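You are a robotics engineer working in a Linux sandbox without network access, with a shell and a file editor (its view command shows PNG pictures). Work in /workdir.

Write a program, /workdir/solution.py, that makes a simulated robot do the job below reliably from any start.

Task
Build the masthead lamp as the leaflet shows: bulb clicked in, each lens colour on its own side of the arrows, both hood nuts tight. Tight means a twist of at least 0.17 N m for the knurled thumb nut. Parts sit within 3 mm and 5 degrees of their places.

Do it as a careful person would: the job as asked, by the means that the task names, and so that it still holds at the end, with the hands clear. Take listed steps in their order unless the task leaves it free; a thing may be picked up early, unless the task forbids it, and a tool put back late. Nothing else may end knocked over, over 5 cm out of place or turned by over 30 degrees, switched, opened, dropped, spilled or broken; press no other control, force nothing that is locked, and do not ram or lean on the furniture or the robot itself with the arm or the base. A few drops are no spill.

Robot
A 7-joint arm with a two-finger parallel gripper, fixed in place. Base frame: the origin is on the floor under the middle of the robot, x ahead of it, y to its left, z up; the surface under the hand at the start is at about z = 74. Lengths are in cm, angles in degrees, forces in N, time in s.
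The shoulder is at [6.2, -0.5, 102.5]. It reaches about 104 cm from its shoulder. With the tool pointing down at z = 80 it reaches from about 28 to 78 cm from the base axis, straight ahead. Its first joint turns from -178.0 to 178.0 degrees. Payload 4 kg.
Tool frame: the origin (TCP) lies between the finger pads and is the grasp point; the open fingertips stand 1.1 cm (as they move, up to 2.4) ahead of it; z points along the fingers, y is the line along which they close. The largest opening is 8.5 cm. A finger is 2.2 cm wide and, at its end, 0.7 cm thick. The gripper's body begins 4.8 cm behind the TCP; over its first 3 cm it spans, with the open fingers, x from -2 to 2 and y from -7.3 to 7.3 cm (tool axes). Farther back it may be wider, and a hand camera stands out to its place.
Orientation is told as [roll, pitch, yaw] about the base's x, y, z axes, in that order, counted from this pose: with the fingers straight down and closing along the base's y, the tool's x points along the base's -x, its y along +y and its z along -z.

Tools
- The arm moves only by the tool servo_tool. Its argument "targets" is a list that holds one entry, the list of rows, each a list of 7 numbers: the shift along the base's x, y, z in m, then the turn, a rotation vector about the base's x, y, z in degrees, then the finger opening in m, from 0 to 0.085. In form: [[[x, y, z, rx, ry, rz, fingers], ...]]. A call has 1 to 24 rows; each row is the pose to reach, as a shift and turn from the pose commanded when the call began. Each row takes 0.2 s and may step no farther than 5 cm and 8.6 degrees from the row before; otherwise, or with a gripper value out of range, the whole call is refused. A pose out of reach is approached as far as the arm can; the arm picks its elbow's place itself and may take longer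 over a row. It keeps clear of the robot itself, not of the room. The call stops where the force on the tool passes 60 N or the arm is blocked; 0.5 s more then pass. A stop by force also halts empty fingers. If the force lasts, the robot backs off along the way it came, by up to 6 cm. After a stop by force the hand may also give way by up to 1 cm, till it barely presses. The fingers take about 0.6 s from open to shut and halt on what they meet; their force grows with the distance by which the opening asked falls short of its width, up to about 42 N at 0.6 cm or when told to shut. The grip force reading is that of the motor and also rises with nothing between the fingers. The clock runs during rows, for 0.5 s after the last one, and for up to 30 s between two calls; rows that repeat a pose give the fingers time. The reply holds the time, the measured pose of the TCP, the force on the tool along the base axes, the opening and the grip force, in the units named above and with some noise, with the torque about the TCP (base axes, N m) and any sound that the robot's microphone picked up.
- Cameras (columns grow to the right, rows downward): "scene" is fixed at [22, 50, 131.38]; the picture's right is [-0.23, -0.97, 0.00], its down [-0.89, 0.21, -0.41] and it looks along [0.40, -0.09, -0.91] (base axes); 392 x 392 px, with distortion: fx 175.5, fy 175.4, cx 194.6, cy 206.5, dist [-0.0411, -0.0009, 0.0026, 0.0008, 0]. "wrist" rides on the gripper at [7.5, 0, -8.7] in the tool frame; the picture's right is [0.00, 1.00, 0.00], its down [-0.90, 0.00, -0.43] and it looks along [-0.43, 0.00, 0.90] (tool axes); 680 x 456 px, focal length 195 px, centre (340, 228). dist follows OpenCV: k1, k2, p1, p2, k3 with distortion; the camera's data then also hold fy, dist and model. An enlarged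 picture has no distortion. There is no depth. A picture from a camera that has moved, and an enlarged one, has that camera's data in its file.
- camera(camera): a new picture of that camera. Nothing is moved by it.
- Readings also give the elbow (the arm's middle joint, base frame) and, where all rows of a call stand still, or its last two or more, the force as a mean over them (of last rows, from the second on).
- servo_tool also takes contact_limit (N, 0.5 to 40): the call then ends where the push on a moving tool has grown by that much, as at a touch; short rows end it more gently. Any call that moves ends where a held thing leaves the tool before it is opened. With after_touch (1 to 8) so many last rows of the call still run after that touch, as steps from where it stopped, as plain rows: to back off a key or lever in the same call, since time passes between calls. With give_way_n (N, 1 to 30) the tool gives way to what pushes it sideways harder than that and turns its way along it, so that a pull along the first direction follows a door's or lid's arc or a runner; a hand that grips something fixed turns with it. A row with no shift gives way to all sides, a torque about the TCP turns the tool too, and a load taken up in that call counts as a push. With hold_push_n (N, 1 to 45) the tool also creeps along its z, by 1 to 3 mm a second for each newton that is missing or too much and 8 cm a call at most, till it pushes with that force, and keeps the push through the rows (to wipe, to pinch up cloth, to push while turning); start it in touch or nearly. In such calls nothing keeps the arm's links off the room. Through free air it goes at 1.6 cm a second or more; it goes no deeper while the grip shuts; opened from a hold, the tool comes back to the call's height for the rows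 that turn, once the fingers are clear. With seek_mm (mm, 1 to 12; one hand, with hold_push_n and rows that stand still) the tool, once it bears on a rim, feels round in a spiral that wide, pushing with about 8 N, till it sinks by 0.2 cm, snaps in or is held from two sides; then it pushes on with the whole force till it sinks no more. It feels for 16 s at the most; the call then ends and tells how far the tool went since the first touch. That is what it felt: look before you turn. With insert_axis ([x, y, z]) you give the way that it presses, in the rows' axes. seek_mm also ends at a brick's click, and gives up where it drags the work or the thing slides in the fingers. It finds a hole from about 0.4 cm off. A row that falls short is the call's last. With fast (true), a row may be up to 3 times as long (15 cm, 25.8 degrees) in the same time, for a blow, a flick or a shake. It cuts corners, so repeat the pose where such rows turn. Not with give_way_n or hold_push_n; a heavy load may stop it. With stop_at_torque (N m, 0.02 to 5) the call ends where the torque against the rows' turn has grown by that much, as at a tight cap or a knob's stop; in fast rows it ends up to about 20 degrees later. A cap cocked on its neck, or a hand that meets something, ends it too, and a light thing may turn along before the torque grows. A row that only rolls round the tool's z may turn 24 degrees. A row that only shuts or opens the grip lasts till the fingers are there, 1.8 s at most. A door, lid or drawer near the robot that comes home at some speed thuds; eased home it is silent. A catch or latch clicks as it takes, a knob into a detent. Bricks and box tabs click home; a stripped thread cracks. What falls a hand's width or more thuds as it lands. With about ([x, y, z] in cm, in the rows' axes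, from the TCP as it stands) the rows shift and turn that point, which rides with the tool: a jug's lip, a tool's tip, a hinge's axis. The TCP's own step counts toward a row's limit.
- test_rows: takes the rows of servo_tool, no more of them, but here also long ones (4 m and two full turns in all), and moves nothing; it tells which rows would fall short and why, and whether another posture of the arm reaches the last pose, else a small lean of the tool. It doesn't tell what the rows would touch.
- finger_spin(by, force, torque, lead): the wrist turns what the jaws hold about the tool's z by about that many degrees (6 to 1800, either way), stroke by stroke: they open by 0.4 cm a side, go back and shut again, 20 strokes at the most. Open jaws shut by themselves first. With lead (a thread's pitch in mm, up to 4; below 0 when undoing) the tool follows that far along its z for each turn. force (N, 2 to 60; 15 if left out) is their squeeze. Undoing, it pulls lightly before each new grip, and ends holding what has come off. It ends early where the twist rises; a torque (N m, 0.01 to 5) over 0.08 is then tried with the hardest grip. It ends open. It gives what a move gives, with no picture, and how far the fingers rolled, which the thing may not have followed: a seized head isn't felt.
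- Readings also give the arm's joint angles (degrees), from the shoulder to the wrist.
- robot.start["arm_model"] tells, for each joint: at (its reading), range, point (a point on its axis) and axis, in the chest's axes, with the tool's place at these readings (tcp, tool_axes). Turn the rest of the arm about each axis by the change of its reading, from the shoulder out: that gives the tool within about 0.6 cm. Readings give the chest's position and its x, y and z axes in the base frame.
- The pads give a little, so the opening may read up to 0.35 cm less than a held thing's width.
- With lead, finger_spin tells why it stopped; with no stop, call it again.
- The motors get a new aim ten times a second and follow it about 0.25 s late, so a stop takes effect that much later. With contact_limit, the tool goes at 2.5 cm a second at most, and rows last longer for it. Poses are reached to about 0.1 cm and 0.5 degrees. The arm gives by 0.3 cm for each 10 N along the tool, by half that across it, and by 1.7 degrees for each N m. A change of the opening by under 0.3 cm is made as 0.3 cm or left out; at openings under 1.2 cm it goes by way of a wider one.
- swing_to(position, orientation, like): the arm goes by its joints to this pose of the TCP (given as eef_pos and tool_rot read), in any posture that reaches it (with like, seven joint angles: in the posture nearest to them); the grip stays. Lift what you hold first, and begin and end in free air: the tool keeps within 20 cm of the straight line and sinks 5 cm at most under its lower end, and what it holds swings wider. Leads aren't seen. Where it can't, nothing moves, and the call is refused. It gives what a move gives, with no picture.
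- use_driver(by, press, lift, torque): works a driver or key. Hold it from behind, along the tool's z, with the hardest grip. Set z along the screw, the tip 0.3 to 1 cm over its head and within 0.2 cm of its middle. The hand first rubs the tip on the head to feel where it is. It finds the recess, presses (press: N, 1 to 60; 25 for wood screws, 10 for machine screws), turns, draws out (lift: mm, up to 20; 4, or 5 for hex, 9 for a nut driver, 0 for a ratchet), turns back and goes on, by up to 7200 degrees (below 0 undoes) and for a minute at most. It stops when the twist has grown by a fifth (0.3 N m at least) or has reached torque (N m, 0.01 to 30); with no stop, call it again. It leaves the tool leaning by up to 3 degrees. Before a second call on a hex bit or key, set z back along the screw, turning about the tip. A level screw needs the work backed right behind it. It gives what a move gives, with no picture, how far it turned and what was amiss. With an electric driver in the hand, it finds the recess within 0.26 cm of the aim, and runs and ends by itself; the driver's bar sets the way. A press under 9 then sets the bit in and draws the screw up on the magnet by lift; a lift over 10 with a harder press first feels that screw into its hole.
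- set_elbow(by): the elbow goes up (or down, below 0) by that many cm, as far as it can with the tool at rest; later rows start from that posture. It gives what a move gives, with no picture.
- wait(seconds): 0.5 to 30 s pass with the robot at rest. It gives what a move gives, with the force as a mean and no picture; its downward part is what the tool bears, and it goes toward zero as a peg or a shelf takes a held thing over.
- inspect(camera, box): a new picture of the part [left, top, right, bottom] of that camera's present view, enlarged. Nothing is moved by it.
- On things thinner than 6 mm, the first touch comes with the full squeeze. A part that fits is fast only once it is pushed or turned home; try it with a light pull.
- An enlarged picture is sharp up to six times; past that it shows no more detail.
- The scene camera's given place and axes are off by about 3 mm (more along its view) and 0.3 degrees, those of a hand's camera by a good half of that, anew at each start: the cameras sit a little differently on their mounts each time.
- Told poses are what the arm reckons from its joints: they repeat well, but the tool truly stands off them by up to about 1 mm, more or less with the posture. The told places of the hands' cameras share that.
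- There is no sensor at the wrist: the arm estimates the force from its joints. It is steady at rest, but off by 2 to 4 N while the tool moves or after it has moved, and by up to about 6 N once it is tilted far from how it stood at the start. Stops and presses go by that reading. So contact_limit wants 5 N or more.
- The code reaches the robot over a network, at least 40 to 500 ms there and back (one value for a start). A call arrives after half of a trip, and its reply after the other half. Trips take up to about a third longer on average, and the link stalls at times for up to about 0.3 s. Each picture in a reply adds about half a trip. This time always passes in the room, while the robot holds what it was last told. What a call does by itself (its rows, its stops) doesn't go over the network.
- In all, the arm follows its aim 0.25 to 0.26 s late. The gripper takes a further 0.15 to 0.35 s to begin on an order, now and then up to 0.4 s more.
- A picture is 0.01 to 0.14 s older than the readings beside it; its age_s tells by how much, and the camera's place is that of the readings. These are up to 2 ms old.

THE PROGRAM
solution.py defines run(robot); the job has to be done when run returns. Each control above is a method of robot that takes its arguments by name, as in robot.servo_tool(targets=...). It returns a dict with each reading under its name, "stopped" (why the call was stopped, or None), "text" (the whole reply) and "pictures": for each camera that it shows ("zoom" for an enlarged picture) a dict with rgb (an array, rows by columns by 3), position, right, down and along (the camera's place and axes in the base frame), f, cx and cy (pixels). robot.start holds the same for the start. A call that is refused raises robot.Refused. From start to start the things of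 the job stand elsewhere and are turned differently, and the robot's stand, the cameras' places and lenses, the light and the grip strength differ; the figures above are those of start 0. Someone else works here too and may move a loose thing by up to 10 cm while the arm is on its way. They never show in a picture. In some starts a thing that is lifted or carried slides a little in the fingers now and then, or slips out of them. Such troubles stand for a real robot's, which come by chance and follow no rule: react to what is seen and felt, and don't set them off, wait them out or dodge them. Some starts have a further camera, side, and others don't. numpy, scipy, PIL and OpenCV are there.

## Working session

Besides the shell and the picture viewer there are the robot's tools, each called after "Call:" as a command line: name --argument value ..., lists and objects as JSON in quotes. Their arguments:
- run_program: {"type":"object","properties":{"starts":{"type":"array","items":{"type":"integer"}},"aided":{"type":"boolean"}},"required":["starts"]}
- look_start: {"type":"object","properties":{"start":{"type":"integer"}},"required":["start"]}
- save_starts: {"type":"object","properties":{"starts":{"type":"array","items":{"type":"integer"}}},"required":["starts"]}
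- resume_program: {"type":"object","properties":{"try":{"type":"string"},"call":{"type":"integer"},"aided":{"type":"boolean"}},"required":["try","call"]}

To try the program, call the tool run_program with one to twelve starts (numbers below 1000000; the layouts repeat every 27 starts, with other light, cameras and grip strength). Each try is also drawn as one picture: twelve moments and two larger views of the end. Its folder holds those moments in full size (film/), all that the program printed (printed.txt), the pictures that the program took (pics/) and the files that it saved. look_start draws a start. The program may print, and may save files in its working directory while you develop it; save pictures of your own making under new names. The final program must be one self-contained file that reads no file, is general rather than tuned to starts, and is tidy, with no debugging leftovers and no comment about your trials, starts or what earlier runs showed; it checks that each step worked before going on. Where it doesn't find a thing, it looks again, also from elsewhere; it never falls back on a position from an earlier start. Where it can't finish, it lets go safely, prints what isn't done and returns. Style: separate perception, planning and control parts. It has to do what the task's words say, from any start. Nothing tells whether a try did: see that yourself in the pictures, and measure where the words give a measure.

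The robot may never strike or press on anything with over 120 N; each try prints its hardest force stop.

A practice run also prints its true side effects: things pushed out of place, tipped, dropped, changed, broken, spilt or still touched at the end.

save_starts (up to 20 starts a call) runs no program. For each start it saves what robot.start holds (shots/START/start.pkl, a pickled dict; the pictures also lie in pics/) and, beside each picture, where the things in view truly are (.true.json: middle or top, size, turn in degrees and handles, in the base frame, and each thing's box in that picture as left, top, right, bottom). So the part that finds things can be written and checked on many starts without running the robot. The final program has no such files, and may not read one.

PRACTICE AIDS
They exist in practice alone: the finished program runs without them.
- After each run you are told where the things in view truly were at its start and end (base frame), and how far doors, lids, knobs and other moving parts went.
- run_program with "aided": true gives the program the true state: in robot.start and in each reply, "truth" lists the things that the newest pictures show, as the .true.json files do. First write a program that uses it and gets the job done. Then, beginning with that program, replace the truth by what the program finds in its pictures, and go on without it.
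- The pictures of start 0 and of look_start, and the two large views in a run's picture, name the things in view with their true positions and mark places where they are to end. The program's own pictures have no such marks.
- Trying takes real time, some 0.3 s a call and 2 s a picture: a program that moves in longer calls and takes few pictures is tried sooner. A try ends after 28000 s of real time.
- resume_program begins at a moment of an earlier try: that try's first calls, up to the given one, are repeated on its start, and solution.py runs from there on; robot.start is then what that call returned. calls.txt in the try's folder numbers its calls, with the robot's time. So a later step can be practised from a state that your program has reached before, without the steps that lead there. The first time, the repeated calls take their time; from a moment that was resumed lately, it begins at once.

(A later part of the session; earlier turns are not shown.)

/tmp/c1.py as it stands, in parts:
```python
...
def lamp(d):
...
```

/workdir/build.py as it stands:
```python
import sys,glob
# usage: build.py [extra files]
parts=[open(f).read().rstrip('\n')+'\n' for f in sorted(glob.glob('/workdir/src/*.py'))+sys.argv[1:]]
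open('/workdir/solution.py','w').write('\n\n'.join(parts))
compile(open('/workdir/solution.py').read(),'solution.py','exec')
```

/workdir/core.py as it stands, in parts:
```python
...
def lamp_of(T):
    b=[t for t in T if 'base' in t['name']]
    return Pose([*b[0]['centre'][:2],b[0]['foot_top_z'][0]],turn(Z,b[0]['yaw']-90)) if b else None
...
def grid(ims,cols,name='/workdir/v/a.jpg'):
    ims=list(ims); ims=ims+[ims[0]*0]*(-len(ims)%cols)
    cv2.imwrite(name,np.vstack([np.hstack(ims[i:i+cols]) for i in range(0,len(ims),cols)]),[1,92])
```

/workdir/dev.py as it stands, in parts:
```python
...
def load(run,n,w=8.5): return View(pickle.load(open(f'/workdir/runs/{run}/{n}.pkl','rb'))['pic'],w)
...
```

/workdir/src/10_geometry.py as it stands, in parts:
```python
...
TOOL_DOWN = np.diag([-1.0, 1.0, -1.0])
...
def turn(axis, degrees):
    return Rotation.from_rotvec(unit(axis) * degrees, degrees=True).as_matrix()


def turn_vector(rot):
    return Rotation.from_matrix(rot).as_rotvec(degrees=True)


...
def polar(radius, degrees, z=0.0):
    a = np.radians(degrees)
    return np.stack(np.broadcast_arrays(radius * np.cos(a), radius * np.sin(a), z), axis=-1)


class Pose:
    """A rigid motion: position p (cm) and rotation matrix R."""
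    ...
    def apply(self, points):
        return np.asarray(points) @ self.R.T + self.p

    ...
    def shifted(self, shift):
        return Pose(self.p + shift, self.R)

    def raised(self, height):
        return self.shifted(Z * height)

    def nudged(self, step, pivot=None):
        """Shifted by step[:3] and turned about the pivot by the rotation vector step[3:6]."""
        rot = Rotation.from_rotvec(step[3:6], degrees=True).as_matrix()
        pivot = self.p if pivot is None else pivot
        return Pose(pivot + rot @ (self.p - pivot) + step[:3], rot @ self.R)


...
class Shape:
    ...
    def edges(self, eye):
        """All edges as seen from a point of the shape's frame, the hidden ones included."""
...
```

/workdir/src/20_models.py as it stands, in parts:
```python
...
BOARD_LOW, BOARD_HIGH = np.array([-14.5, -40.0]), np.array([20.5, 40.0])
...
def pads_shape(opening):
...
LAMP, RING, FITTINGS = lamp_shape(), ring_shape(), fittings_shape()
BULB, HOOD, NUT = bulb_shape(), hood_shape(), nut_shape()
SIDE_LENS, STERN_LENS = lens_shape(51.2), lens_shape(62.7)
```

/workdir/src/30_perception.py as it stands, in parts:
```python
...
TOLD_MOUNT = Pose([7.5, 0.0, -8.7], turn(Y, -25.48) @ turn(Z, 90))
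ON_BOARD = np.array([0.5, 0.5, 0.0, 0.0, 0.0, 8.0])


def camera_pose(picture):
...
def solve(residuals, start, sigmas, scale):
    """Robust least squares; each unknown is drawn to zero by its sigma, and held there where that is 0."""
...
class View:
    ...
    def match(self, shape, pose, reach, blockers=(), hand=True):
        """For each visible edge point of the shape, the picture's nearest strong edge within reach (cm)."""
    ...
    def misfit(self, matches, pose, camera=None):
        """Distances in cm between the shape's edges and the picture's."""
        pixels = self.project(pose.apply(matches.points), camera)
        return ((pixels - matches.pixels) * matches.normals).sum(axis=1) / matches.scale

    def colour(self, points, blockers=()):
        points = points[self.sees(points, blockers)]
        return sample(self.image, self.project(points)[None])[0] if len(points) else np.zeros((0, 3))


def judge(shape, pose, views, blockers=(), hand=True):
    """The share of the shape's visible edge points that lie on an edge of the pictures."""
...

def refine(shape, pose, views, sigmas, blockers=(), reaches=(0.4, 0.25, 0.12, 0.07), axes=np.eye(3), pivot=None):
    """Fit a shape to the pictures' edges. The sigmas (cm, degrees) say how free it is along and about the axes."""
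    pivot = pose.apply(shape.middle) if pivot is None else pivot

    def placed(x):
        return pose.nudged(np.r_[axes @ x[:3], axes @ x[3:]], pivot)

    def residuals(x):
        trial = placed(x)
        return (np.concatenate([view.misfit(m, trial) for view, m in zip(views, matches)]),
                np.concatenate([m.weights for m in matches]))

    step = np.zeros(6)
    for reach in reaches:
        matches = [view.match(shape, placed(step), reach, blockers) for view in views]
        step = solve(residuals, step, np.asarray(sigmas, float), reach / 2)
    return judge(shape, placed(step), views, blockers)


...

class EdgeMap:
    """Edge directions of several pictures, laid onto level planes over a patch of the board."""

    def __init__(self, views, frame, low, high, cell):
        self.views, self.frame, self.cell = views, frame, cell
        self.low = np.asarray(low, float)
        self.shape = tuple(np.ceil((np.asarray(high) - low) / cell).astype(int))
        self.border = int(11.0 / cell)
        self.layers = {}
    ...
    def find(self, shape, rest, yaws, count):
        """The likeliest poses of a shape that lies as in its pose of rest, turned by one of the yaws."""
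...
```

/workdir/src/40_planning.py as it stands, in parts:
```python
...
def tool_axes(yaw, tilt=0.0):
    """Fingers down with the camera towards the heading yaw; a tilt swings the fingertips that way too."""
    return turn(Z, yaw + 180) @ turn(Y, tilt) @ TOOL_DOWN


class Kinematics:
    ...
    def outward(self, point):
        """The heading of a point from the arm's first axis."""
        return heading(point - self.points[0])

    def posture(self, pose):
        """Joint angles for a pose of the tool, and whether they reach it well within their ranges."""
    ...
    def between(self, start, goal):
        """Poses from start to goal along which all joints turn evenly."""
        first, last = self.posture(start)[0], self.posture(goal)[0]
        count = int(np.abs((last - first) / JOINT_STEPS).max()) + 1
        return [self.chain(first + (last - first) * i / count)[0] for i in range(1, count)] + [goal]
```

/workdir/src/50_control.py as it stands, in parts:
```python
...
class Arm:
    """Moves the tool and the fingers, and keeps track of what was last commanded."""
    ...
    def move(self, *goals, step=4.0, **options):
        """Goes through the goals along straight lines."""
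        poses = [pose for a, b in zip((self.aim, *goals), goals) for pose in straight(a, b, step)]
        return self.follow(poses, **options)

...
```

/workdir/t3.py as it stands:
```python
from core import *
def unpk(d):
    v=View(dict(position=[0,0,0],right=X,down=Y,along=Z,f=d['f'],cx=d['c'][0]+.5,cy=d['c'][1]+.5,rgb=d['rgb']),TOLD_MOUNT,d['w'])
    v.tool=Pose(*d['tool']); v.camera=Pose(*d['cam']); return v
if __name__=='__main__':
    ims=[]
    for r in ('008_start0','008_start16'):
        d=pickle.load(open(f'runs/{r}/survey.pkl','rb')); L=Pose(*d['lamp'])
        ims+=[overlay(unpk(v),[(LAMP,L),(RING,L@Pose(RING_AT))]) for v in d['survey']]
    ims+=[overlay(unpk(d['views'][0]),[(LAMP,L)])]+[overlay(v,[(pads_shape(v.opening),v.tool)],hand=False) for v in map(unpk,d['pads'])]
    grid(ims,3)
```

View /workdir/v/a.jpg

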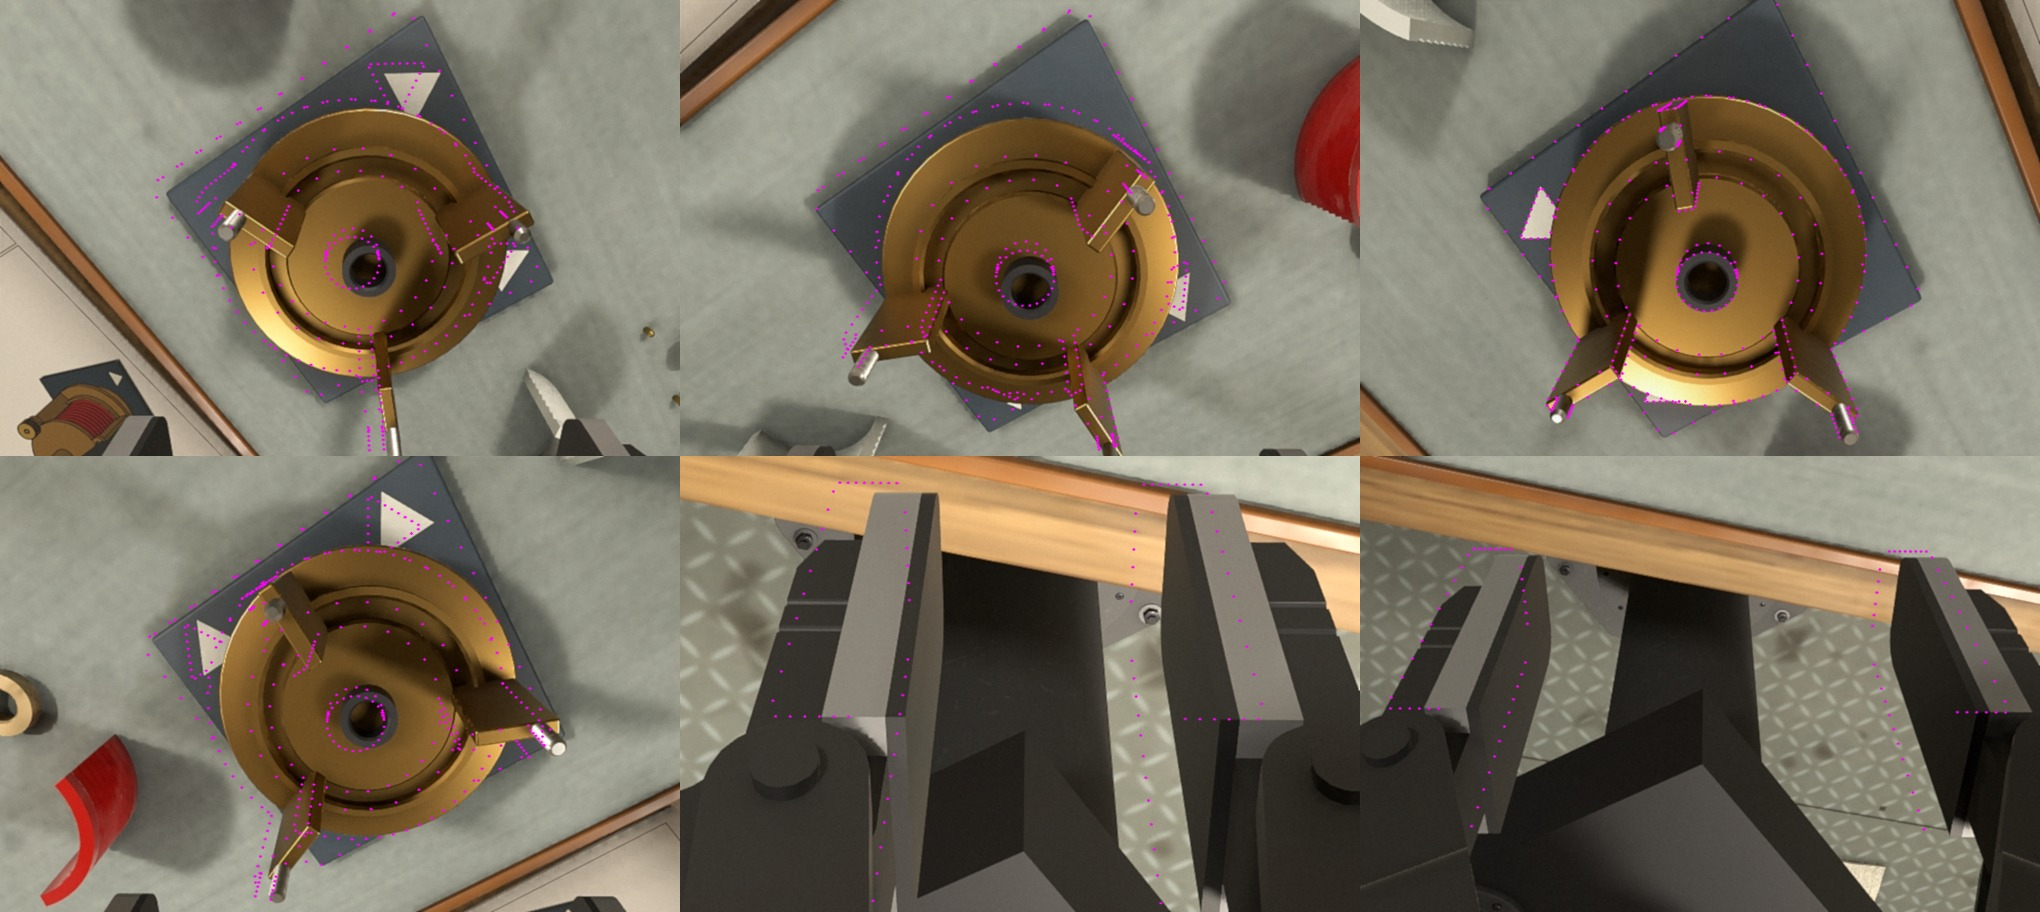

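```bash
cd /workdir; python3 - <<'EOF'
p='/workdir/src/30_perception.py'; s=open(p).read()
a=s.index('def refine('); b=s.index('class EdgeMap')
s=s[:a]+'''def refine(shape, pose, views, sigmas, blockers=(), reaches=FINE, axes=np.eye(3), pivot=None, step=np.zeros(6), hand=True):
    """Fit a shape to the pictures' edges. The sigmas (cm, degrees) say how free it is along and about the axes."""
    pivot = pose.apply(shape.middle) if pivot is None else pivot

    def placed(x):
        return pose.nudged(np.r_[axes @ x[:3], axes @ x[3:]], pivot)

    def residuals(x):
        trial = placed(x)
        return (np.concatenate([view.misfit(m, trial) for view, m in zip(views, matches)]),
                np.concatenate([m.weights for m in matches]))

    for reach in reaches:
        matches = [view.match(shape, placed(step), reach, blockers, hand) for view in views]
        step = solve(residuals, np.array(step, float), np.asarray(sigmas, float), reach / 2)
    return judge(shape, placed(step), views, blockers, hand)


def search(shape, pose, views, sigmas, spreads, **options):
    """The best of several fits that begin at steps spread along and about the axes."""
    steps = itertools.product(*[(0.0, -spread, spread) if spread else (0.0,) for spread in spreads])
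    return max((refine(shape, pose, views, sigmas, step=step, **options) for step in steps), key=lambda fit: fit.support)


def calibrate(lamp, views, pad_views, mount):
    """The camera's true mount and the lamp's pose, from pictures of the lamp and of the finger pads."""
    sigmas = np.array([1, 1, 1, 0, 0, 2, 0.3, 0.3, 0.3, 0.2, 0.2, 0.2])
    loose, spreads = [1, 1, 0.5, 0, 0, 1], [0.6, 0.6, 0, 0, 0, 0]
    lamps = [search(LAMP, lamp, [view], loose, spreads).pose for view in views]
    tools = [search(pads_shape(view.opening), view.tool, [view], loose, spreads, hand=False).pose for view in pad_views]

    def residuals(x):
        pose, trial = lamp.nudged(x[:6]), mount.nudged(x[6:])
        errors = [view.misfit(m, pose, view.tool @ trial) for view, m in zip(views, on_lamp)]
        errors += [view.misfit(m, view.tool, view.tool @ trial) for view, m in zip(pad_views, on_pads)]
        return np.concatenate(errors), np.concatenate([m.weights for m in on_lamp] + [2 * m.weights for m in on_pads])

    step = np.zeros(12)
    for scale in (1.0, 0.1, 0.04, 0.03):
        on_lamp = [view.match(LAMP, pose, 0.08) for view, pose in zip(views, lamps)]
        on_pads = [view.match(pads_shape(view.opening), pose, 0.08, hand=False) for view, pose in zip(pad_views, tools)]
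        step = solve(residuals, step, sigmas, scale)
        lamps, tools = [lamp.nudged(step[:6])] * len(views), [view.tool for view in pad_views]
        for view in views + pad_views:
            view.camera = view.tool @ mount.nudged(step[6:])
    return mount.nudged(step[6:]), judge(LAMP, lamps[0], views)


'''+s[b:]
s=s.replace('''ON_BOARD = np.array([0.5, 0.5, 0.0, 0.0, 0.0, 8.0])
''','''ON_BOARD = np.array([0.5, 0.5, 0.0, 0.0, 0.0, 8.0])
COARSE, FINE = (0.8, 0.5, 0.3, 0.15), (0.4, 0.25, 0.12, 0.07)
''')
open(p,'w').write(s)
EOF
cat > t4.py <<'EOF'
from t3 import *
for f in sorted(glob.glob('runs/*/survey.pkl')):
    d=pickle.load(open(f,'rb')); L=Pose(*d['lamp']); T=lamp_of(d['truth'])
    V=[unpk(v) for v in d['views']]; P=[unpk(v) for v in d['pads']]
    for v in V+P: v.camera=v.tool@TOLD_MOUNT
    t=time.time(); m,F=calibrate(L.shifted([0.3,-0.2,0.2]),V,P,TOLD_MOUNT)
    print(f[5:16],m.p-TOLD_MOUNT.p,turn_vector(m.R@TOLD_MOUNT.R.T),round(F.support,2),F.pose.p-T.p,turn_vector(F.pose.R@T.R.T),[round(judge(pads_shape(v.opening),v.tool,[v],hand=False).support,2) for v in P],round(time.time()-t,1))
EOF
python3 t4.py
cat > exp/sw.py <<'EOF'
def run(robot):
    arm=Arm(robot); k=arm.model
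    out=k.outward(arm.pose.p)
    home=Pose(k.points[0]*[1,1,0]+polar(38,out,112),arm.pose.R)
    print(arm.move(arm.aim.raised(max(0,110-arm.aim.p[2])),home),arm.reading['joint angles'])
    goal=Pose(home.p,tool_axes(out,15))
    orientation = Rotation.from_matrix(goal.R @ TOOL_DOWN).as_euler("xyz", degrees=True)
    try: robot.swing_to(position=goal.p.tolist(), orientation=orientation.tolist(),like=k.posture(goal)[0].tolist())
    except robot.Refused as e: print(e)
    arm.move(*k.between(arm.aim,goal)); print(arm.reading['joint angles'])
EOF
python3 build.py exp/sw.py
```

```text
008_start0/ [-0.11 -0.   -0.08] [-0.07  0.11 -0.14] 0.81 [ 0.03 -0.03 -0.09] [0.   0.   0.04] [0.87, 0.84] 1.3
008_start16 [ 0.27 -0.02  0.05] [-0.01 -0.07  0.1 ] 0.8 [-0.01 -0.07 -0.03] [ 0.    0.   -0.14] [0.86, 0.87] 1.0
009_start13 [-0.07  0.04 -0.02] [-0.05 -0.09  0.05] 0.83 [0.02 0.   0.04] [0. 0. 0.] [0.81, 0.83] 1.0
009_start15 [-0.22 -0.05  0.06] [ 0.08  0.06 -0.13] 0.84 [ 0.06 -0.03 -0.07] [ 0.    0.   -0.06] [0.88, 0.86] 1.0
009_start19 [ 0.11 -0.28  0.16] [ 0.36 -0.13 -0.09] 0.83 [-0.03 -0.08  0.04] [ 0.    0.   -0.09] [0.9, 0.86] 1.0
009_start2/ [-0.08  0.06  0.21] [-0.02  0.1   0.02] 0.83 [ 0.03 -0.07  0.01] [0.   0.   0.05] [0.82, 0.83] 1.1
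009_start20 [ 0.02 -0.01  0.11] [0.02 0.05 0.01] 0.8 [ 0.03  0.06 -0.06] [0.   0.   0.02] [0.79, 0.81] 1.1
009_start22 [-0.1  -0.11  0.05] [-0.13 -0.02 -0.08] 0.81 [-0.    0.02 -0.09] [0.   0.   0.06] [0.87, 0.85] 1.1
009_start3/ [ 0.15  0.1  -0.27] [-0.04 -0.19  0.  ] 0.82 [ 0.01 -0.01  0.01] [0.   0.   0.02] [0.87, 0.88] 1.1
009_start6/ [-0.12  0.03  0.18] [0.08 0.15 0.03] 0.82 [0.08 0.03 0.03] [0.   0.   0.18] [0.87, 0.88] 1.4
```

Call:
run_program --starts '[7]'

```text
start 7: the program ran to its end; ended at 9 s after 3 calls; force stops 0; side effects: none; picture: runs/010_start7/film.png
truly, at the start (base frame, cm): red sector lens middle [70.9, 13.4, 78.2], turned -42.0 degrees; green sector lens middle [27.6, 31.0, 78.2], turned 81.0 degrees; white sector lens middle [24.8, 44.6, 78.2], turned -140.0 degrees; lamp hood middle [57.7, 4.2, 76.8], turned 130.0 degrees; masthead bulb middle [32.6, 42.0, 76.2], turned -105.0 degrees; knurled thumb nut middle [19.1, 31.5, 75.9], turned 27.0 degrees; knurled thumb nut middle [14.9, 46.3, 75.9], turned 159.0 degrees
truly, at the end (base frame, cm): red sector lens middle [70.9, 13.4, 78.2], turned -42.0 degrees; green sector lens middle [27.6, 31.0, 78.2], turned 81.0 degrees; white sector lens middle [24.8, 44.6, 78.2], turned -140.0 degrees; lamp hood middle [57.7, 4.2, 76.8], turned 130.0 degrees; masthead bulb middle [32.6, 42.0, 76.2], turned -105.0 degrees; knurled thumb nut middle [19.1, 31.5, 75.9], turned 27.0 degrees; knurled thumb nut middle [14.9, 46.3, 75.9], turned 159.0 degrees
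True [69.1, 10.9, -30.5, 82.4, 5.6, 88.1, 80.7]
it found no way there; nothing moved
[10.5, 11.4, -95.3, 95.0, 14.8, 71.7, -13.7]
```

```bash
cd /workdir; cat > t5.py <<'EOF'
from t3 import *
LYING=Pose([-2.3,0,1.08],turn(Y,90))
K=dict(hood=(HOOD,Pose(),np.arange(0,360,7.5)),side=(SIDE_LENS,Pose([-4,0,0]),np.arange(0,360,7.5)),white=(STERN_LENS,Pose([-4,0,0]),np.arange(0,360,7.5)),bulb=(BULB,LYING,np.arange(0,360,10)),nut=(NUT,Pose(),[0]))
def load(f):
    d=pickle.load(open(f,'rb')); L=Pose(*d['lamp'])
    V=[unpk(v) for v in d['views']]; P=[unpk(v) for v in d['pads']]
    for v in V+P: v.camera=v.tool@TOLD_MOUNT
    m,F=calibrate(L,V,P,TOLD_MOUNT); S=[unpk(v) for v in d['survey']]
    for v in S: v.camera=v.tool@m
    return d,F.pose,S
if __name__=='__main__':
  for f in sorted(glob.glob('runs/*/survey.pkl'))[int(sys.argv[1]):int(sys.argv[2])]:
    d,L,S=load(f); print(f)
    t=time.time(); em=EdgeMap(S,L,BOARD_LOW,BOARD_HIGH,0.25); B=[(LAMP,L)]
    g=L.apply(np.array([[x,y,0] for x in range(-13,20,2) for y in range(-38,39,2)]))
    grey=np.median(np.vstack([v.colour(g,B) for v in S]),axis=0)
    for k,(sh,rest,yaws) in K.items():
        out=[]
        for p in em.find(sh,rest,yaws,6):
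            F=refine(sh,p,S,ON_BOARD,B)
            c=np.vstack([v.colour(F.pose.apply(sh.skin),B+[(sh,F.pose)]) for v in S]); c=np.median(c/grey,axis=0) if len(c) else np.zeros(3)
            mid=F.pose.apply(sh.middle); tt=min(d['truth'],key=lambda t:np.linalg.norm(t['centre'][:2]-mid[:2])); e=np.linalg.norm(tt['centre'][:2]-mid[:2])
            out.append(f"{F.support:.2f}/{F.count} "+(f"{tt['name'][:7]}{e:.1f}" if e<1.5 else '-')+f" {c.round(1)}")
        print('  ',k,round(time.time()-t,1),' | '.join(out))
EOF
python3 t5.py 0 5
```

```text
runs/008_start0/survey.pkl
   hood 1.4 0.79/397 lamp ho0.1 [0.8 0.7 0.4] | 0.66/398 lamp ho1.5 [0.8 0.7 0.4] | 0.65/397 lamp ho1.5 [0.9 0.7 0.4] | 0.48/396 - [0.9 0.7 0.4] | 0.47/395 lamp ho0.6 [0.9 0.7 0.5] | 0.47/394 lamp ho0.5 [0.9 0.7 0.4]
   side 2.0 0.73/243 white s0.7 [1.1 1.1 1.1] | 0.76/237 white s0.8 [1.1 1.1 1.1] | 0.80/138 green s0.1 [0.3 0.7 0.4] | 0.88/81 red sec0.1 [0.8 0.2 0.2] | 0.54/245 - [1.1 1.  1. ] | 0.55/234 - [1.1 1.  1. ]
   white 2.4 0.85/238 white s0.1 [1.1 1.1 1.1] | 0.54/238 - [1.1 1.1 1.1] | 0.75/132 green s0.6 [0.3 0.7 0.4] | 0.58/244 white s1.4 [1.1 1.  1. ] | 0.71/84 red sec0.8 [0.8 0.2 0.2] | 0.62/120 green s0.8 [0.3 0.7 0.4]
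   bulb 3.9 0.73/491 masthea0.1 [1.1 1.  0.9] | 0.47/482 - [1. 1. 1.] | 0.37/384 - [1.  1.  0.9] | 0.34/337 - [0.9 0.9 0.8] | 0.36/341 - [1.  0.9 0.9] | 0.34/322 - [0.2 0.7 0.4]
   nut 4.0 0.75/232 knurled0.1 [0.5 0.4 0.3] | 0.46/231 - [1.1 0.9 0.7] | 0.76/347 knurled0.1 [0.6 0.5 0.4] | 0.49/232 lamp ho1.0 [1.1 0.8 0.5] | 0.34/231 - [0.9 0.8 0.5] | 0.34/233 - [0.9 0.8 0.8]
runs/008_start16/survey.pkl
   hood 1.3 0.75/397 lamp ho0.1 [1.  0.8 0.5] | 0.67/393 lamp ho1.4 [0.9 0.8 0.5] | 0.65/394 lamp ho1.4 [1.  0.8 0.5] | 0.44/393 - [1.1 0.9 0.7] | 0.51/393 - [0.9 0.8 0.5] | 0.37/392 - [1.  0.9 0.7]
   side 1.9 0.71/205 white s0.8 [1.1 1.1 1. ] | 0.75/236 red sec0.1 [0.8 0.4 0.4] | 0.68/205 white s0.7 [1.1 1.1 1. ] | 0.75/200 green s0.1 [0.3 0.7 0.4] | 0.52/199 - [1. 1. 1.] | 0.56/230 red sec1.5 [0.8 0.4 0.4]
   white 2.3 0.77/204 white s0.1 [1.1 1.1 1.1] | 0.62/234 red sec0.7 [0.8 0.4 0.4] | 0.61/207 white s1.2 [1. 1. 1.] | 0.64/232 red sec0.8 [0.8 0.4 0.4] | 0.52/208 white s1.2 [1.1 1.  1. ] | 0.62/205 green s0.8 [0.4 0.7 0.4]
   bulb 4.0 0.67/520 masthea0.1 [1.1 1.1 1. ] | 0.57/536 masthea1.4 [1.1 1.  0.9] | 0.35/424 - [0.9 0.9 0.9] | 0.32/344 - [1.  0.9 0.9] | 0.34/342 - [1.  1.  0.9] | 0.35/364 - [1.  1.  0.9]
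   nut 4.2 0.76/347 knurled0.0 [0.7 0.6 0.5] | 0.44/232 - [1.  0.9 0.7] | 0.69/232 knurled0.1 [0.5 0.4 0.2] | 0.45/231 - [1.2 1.  0.7] | 0.40/231 - [0.9 0.8 0.6] | 0.55/348 masthea1.2 [1.2 1.1 1. ]
runs/009_start13/survey.pkl
   hood 1.4 0.76/394 lamp ho0.1 [0.9 0.7 0.4] | 0.66/393 lamp ho1.3 [1.  0.8 0.5] | 0.64/399 lamp ho1.4 [0.9 0.7 0.5] | 0.51/393 - [1.  0.8 0.5] | 0.37/394 - [1. 1. 1.] | 0.00/0 masthea0.8 [0. 0. 0.]
   side 1.9 0.87/220 red sec0.1 [0.8 0.4 0.4] | 0.81/188 white s0.6 [1.3 1.2 1.2] | 0.76/183 white s0.8 [1.3 1.2 1.3] | 0.91/164 green s0.0 [0.2 0.7 0.4] | 0.69/191 white s1.4 [1.2 1.2 1.2] | 0.53/187 - [1.2 1.2 1.2]
   white 2.3 0.83/184 white s0.1 [1.3 1.2 1.2] | 0.71/181 white s0.6 [1.2 1.2 1.2] | 0.73/219 red sec0.9 [0.8 0.4 0.4] | 0.64/222 red sec0.8 [0.8 0.4 0.4] | 0.64/191 - [1.2 1.2 1.2] | 0.79/168 green s0.8 [0.3 0.8 0.4]
   bulb 3.8 0.77/407 masthea0.1 [1.1 1.  0.9] | 0.37/340 - [1.  1.  0.9] | 0.40/370 - [0.9 0.6 0.5] | 0.49/387 - [0.7 0.7 0.6] | 0.66/366 - [1.2 1.1 1. ] | 0.45/358 - [1.3 1.  0.7]
   nut 4.0 0.80/346 knurled0.1 [0.7 0.6 0.5] | 0.79/347 knurled0.1 [0.6 0.5 0.3] | 0.47/232 - [1.  0.9 0.7] | 0.54/231 masthea1.4 [1.3 1.2 1. ] | 0.53/231 lamp ho1.1 [1.  0.8 0.5] | 0.47/232 - [0.9 0.8 0.5]
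runs/009_start15/survey.pkl
   hood 1.3 0.84/396 lamp ho0.0 [0.9 0.7 0.4] | 0.70/395 lamp ho1.4 [0.9 0.7 0.4] | 0.70/394 lamp ho1.4 [0.9 0.7 0.4] | 0.43/395 - [1. 1. 1.] | 0.52/397 - [0.9 0.8 0.5] | 0.00/0 masthea0.6 [0. 0. 0.]
   side 1.9 0.84/207 white s0.7 [1.2 1.2 1.2] | 0.76/197 white s0.7 [1.2 1.2 1.1] | 0.90/96 red sec0.1 [0.8 0.2 0.2] | 0.83/192 green s0.1 [0.3 0.8 0.5] | 0.64/192 - [1.2 1.2 1.2] | 0.62/196 - [1.1 1.1 1.1]
   white 2.2 0.90/198 white s0.1 [1.2 1.1 1.1] | 0.65/194 green s0.7 [0.3 0.8 0.5] | 0.65/193 green s0.7 [0.3 0.8 0.5] | 0.69/189 white s0.7 [1.1 1.1 1.1] | 0.78/97 red sec0.8 [0.8 0.3 0.2] | 0.74/100 red sec0.7 [0.8 0.3 0.2]
   bulb 3.9 0.84/376 masthea0.1 [1.1 1.  0.9] | 0.58/338 - [1.1 0.9 0.7] | 0.73/341 masthea1.4 [1.2 1.1 0.9] | 0.54/366 - [1.1 1.  0.8] | 0.53/369 - [1.3 1.1 0.8] | 0.38/378 - [1.  1.  0.9]
   nut 4.0 0.83/347 knurled0.1 [0.6 0.5 0.4] | 0.85/347 knurled0.1 [0.7 0.6 0.4] | 0.49/231 - [0.9 0.8 0.6] | 0.59/231 masthea1.2 [1.4 1.2 1. ] | 0.48/231 - [0.9 0.8 0.7] | 0.48/232 lamp ho0.3 [1.1 0.9 0.6]
runs/009_start19/survey.pkl
   hood 1.4 0.77/395 lamp ho0.2 [1.1 0.8 0.5] | 0.67/394 lamp ho1.3 [1.  0.8 0.5] | 0.65/395 lamp ho1.4 [1.  0.8 0.5] | 0.53/396 - [1.  0.9 0.6] | 0.52/396 lamp ho0.6 [1.  0.9 0.6] | 0.52/394 - [1.  0.9 0.6]
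   side 1.9 0.85/194 red sec0.1 [1.1 0.5 0.5] | 0.73/210 white s0.9 [1.1 1.1 1.1] | 0.76/219 white s0.6 [1.1 1.  1. ] | 0.80/188 green s0.1 [0.3 0.6 0.4] | 0.56/209 red sec1.3 [1.1 0.6 0.6] | 0.58/220 - [1. 1. 1.]
   white 2.3 0.84/217 white s0.2 [1.1 1.1 1. ] | 0.65/196 red sec0.7 [1.1 0.5 0.5] | 0.66/197 red sec0.8 [1.  0.6 0.5] | 0.56/219 white s1.1 [1.1 1.  1. ] | 0.57/205 white s1.1 [1. 1. 1.] | 0.56/224 - [1. 1. 1.]
   bulb 3.9 0.37/377 - [0.9 0.9 0.8] | 0.34/365 - [1. 1. 1.] | 0.33/386 - [1.1 1.1 1. ] | 0.43/373 - [1.1 1.1 1. ] | 0.35/340 - [0.9 0.9 0.9] | 0.29/540 - [1.  0.9 0.9]
   nut 4.0 0.75/231 knurled0.2 [0.6 0.5 0.4] | 0.74/232 knurled0.1 [0.6 0.5 0.3] | 0.42/232 - [1.1 1.  0.8] | 0.35/231 - [1.  0.9 0.6] | 0.44/231 lamp ho0.4 [1.3 1.2 0.8] | 0.52/232 - [1.1 1.  1. ]
```

```bash
cd /workdir; python3 t5.py 5 10 | cut -c1-215; cat > t6.py <<'EOF'
from t3 import *
ims=[]
for r in ('009_start19','009_start6','009_start3'):
    d=pickle.load(open(f'runs/{r}/survey.pkl','rb')); ims+=[v['rgb'][:,:,::-1] for v in d['survey']]
grid(ims,3)
EOF
python3 t6.py
```

```text
runs/009_start2/survey.pkl
   hood 1.1 0.79/396 lamp ho0.1 [1.  0.8 0.5] | 0.68/394 lamp ho1.3 [1.  0.8 0.5] | 0.67/394 lamp ho1.3 [1.  0.8 0.5] | 0.38/397 - [1.1 1.  1. ] | 0.48/395 - [1.  0.9 0.5] | 0.00/0 masthea0.6 [0. 0. 0.]
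   side 1.6 0.79/204 red sec0.1 [1.  0.6 0.5] | 0.83/176 white s0.8 [1.2 1.2 1.2] | 0.83/166 white s0.7 [1.2 1.2 1.2] | 0.87/178 green s0.1 [0.3 0.7 0.4] | 0.56/204 - [1.2 1.2 1.2] | 0.54/204 red sec1.2 [1.  0.6 0.6
   white 1.9 0.85/176 white s0.0 [1.2 1.2 1.2] | 0.69/205 red sec0.8 [1.  0.6 0.6] | 0.54/204 red sec0.4 [1.  0.6 0.6] | 0.65/174 white s1.2 [1.2 1.2 1.2] | 0.75/185 green s0.8 [0.3 0.7 0.4] | 0.65/169 white s1.4 [1
   bulb 3.2 0.78/523 masthea0.1 [1.2 1.1 1. ] | 0.61/549 - [1.1 1.  0.9] | 0.34/343 - [1. 1. 1.] | 0.32/337 - [1.  1.  0.9] | 0.34/384 - [1. 1. 1.] | 0.50/525 - [1.1 1.  1. ]
   nut 3.3 0.84/347 knurled0.1 [0.7 0.5 0.4] | 0.79/233 knurled0.1 [0.6 0.5 0.4] | 0.46/231 - [1.1 1.  0.8] | 0.41/230 - [0.9 0.9 0.7] | 0.52/346 masthea1.1 [1.3 1.2 1. ] | 0.29/231 - [1.  0.8 0.6]
runs/009_start20/survey.pkl
   hood 0.9 0.79/396 lamp ho0.2 [0.9 0.7 0.5] | 0.67/394 lamp ho1.4 [0.9 0.7 0.5] | 0.67/394 - [0.9 0.7 0.5] | 0.39/395 - [1. 1. 1.] | 0.49/396 - [0.9 0.8 0.5] | 0.00/0 masthea0.5 [0. 0. 0.]
   side 1.3 0.81/166 white s0.7 [1.1 1.1 1.1] | 0.73/168 white s0.7 [1.1 1.1 1.1] | 0.78/162 green s0.1 [0.3 0.7 0.4] | 0.88/112 red sec0.2 [0.8 0.3 0.3] | 0.68/159 - [1.1 1.1 1.1] | 0.57/159 - [1.1 1.1 1.1]
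   white 1.6 0.87/158 white s0.0 [1.1 1.1 1.1] | 0.63/168 white s0.7 [1.1 1.1 1.1] | 0.59/167 green s0.4 [0.3 0.7 0.4] | 0.63/156 white s1.4 [1.1 1.1 1.1] | 0.66/118 red sec0.7 [0.8 0.3 0.3] | 0.62/123 red sec0.6 [0
   bulb 2.7 0.36/336 - [0.9 0.9 0.8] | 0.36/342 - [1.  1.  0.9] | 0.75/508 masthea0.1 [1.1 1.  0.9] | 0.41/338 - [1.  0.9 0.8] | 0.37/385 - [1. 1. 1.] | 0.36/366 - [1.  1.  0.9]
   nut 2.8 0.82/347 knurled0.1 [0.7 0.7 0.6] | 0.46/231 - [1.  0.9 0.7] | 0.77/232 knurled0.2 [0.5 0.4 0.3] | 0.44/231 - [0.9 0.9 0.7] | 0.59/348 masthea1.1 [1.3 1.2 1. ] | 0.44/231 - [1.2 1.  0.8]
runs/009_start22/survey.pkl
   hood 0.9 0.78/393 lamp ho0.1 [0.9 0.7 0.4] | 0.66/398 lamp ho1.5 [0.9 0.7 0.5] | 0.64/398 - [0.9 0.7 0.5] | 0.00/0 masthea0.6 [0. 0. 0.] | 0.47/392 lamp ho1.0 [1.  0.8 0.5] | 0.46/396 - [0.9 0.8 0.5]
   side 1.3 0.72/217 white s0.8 [1.1 1.1 1.1] | 0.71/225 white s0.7 [1.1 1.1 1.1] | 0.83/156 red sec0.1 [0.9 0.3 0.3] | 0.86/214 green s0.1 [0.3 0.7 0.4] | 0.52/232 - [1. 1. 1.] | 0.66/152 red sec1.2 [0.9 0.3 0.3]
   white 1.6 0.79/224 white s0.1 [1.1 1.1 1.1] | 0.73/145 red sec0.7 [0.9 0.3 0.3] | 0.68/152 red sec0.8 [0.9 0.3 0.3] | 0.56/204 white s1.3 [1.1 1.  1. ] | 0.49/232 - [1. 1. 1.] | 0.68/215 green s0.9 [0.3 0.7 0.4]
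   bulb 2.6 0.60/530 masthea1.4 [1.1 1.  0.9] | 0.61/508 masthea0.2 [1.1 1.  0.9] | 0.32/334 - [1.  0.9 0.9] | 0.47/510 - [1.  0.9 0.9] | 0.36/344 - [1.  1.  0.9] | 0.35/384 - [1. 1. 1.]
   nut 2.7 0.78/346 knurled0.1 [0.6 0.5 0.4] | 0.76/313 knurled0.0 [0.6 0.5 0.4] | 0.45/232 - [1.  0.9 0.7] | 0.46/347 masthea0.3 [1.3 1.2 1. ] | 0.45/232 - [0.9 0.8 0.7] | 0.48/232 lamp ho1.0 [1.1 0.9 0.6]
runs/009_start3/survey.pkl
   hood 0.9 0.80/395 lamp ho0.1 [0.9 0.7 0.4] | 0.67/398 lamp ho1.4 [0.9 0.7 0.4] | 0.69/399 lamp ho1.3 [0.9 0.7 0.5] | 0.50/395 - [0.9 0.8 0.5] | 0.50/400 - [0.9 0.8 0.5] | 0.50/394 lamp ho0.5 [0.9 0.8 0.5]
   side 1.3 0.80/156 red sec0.2 [0.8 0.3 0.3] | 0.77/156 white s0.7 [1.2 1.1 1.1] | 0.86/180 green s0.1 [0.3 0.7 0.5] | 0.59/150 red sec1.3 [0.8 0.3 0.3] | 0.63/150 red sec1.1 [0.8 0.3 0.3] | 0.67/144 white s0.7 [1.
   white 1.6 0.79/150 white s0.1 [1.2 1.1 1.1] | 0.70/144 red sec0.6 [0.8 0.3 0.3] | 0.65/152 red sec0.8 [0.9 0.3 0.3] | 0.54/158 white s0.8 [1.1 1.1 1.1] | 0.61/181 green s0.7 [0.4 0.7 0.5] | 0.54/144 white s1.3 [1
   bulb 2.6 0.41/367 - [0.9 0.9 0.8] | 0.80/508 masthea0.1 [1.2 1.1 0.9] | 0.34/336 - [0.9 0.9 0.8] | 0.36/342 - [1.  0.9 0.9] | 0.66/527 masthea1.5 [1.1 1.  0.9] | 0.38/390 - [1.  1.  0.9]
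   nut 2.7 0.82/233 knurled0.0 [0.6 0.5 0.4] | 0.75/231 knurled0.1 [0.5 0.4 0.3] | 0.45/232 - [1.1 0.9 0.7] | 0.54/231 - [0.9 0.9 0.7] | 0.47/231 lamp ho1.2 [1.  0.8 0.5] | 0.50/346 masthea1.4 [1.1 1.  0.9]
runs/009_start6/survey.pkl
   hood 0.9 0.79/398 lamp ho0.3 [0.9 0.7 0.4] | 0.68/395 - [0.9 0.7 0.4] | 0.67/393 lamp ho1.2 [0.9 0.7 0.4] | 0.52/391 lamp ho1.5 [0.9 0.7 0.4] | 0.52/395 - [0.9 0.7 0.4] | 0.42/393 - [1.  0.9 0.9]
   side 1.3 0.73/239 white s0.7 [1.1 1.  1. ] | 0.87/150 red sec0.2 [0.9 0.3 0.3] | 0.70/224 white s0.8 [1.1 1.1 1. ] | 0.79/225 green s0.2 [0.4 0.7 0.5] | 0.65/146 - [0.9 0.3 0.3] | 0.57/218 - [1. 1. 1.]
   white 1.6 0.79/236 white s0.1 [1.1 1.1 1. ] | 0.73/148 red sec0.9 [0.9 0.3 0.3] | 0.76/139 red sec0.6 [0.9 0.3 0.3] | 0.62/241 white s1.0 [1.1 1.  1. ] | 0.57/224 - [1. 1. 1.] | 0.51/237 - [1.1 1.  1. ]
   bulb 2.6 0.38/343 - [1.  1.  0.9] | 0.35/336 - [0.9 0.9 0.8] | 0.38/380 - [1. 1. 1.] | 0.00/0 - [0. 0. 0.] | 0.38/370 - [1.  0.9 0.9] | 0.39/384 - [1.  0.9 0.8]
   nut 2.7 0.71/231 knurled0.2 [0.5 0.4 0.2] | 0.47/231 - [1.1 0.9 0.7] | 0.70/346 knurled0.1 [0.6 0.5 0.3] | 0.37/232 - [0.8 0.7 0.4] | 0.46/230 - [0.8 0.7 0.5] | 0.45/232 lamp ho1.4 [1.  0.7 0.4]
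```

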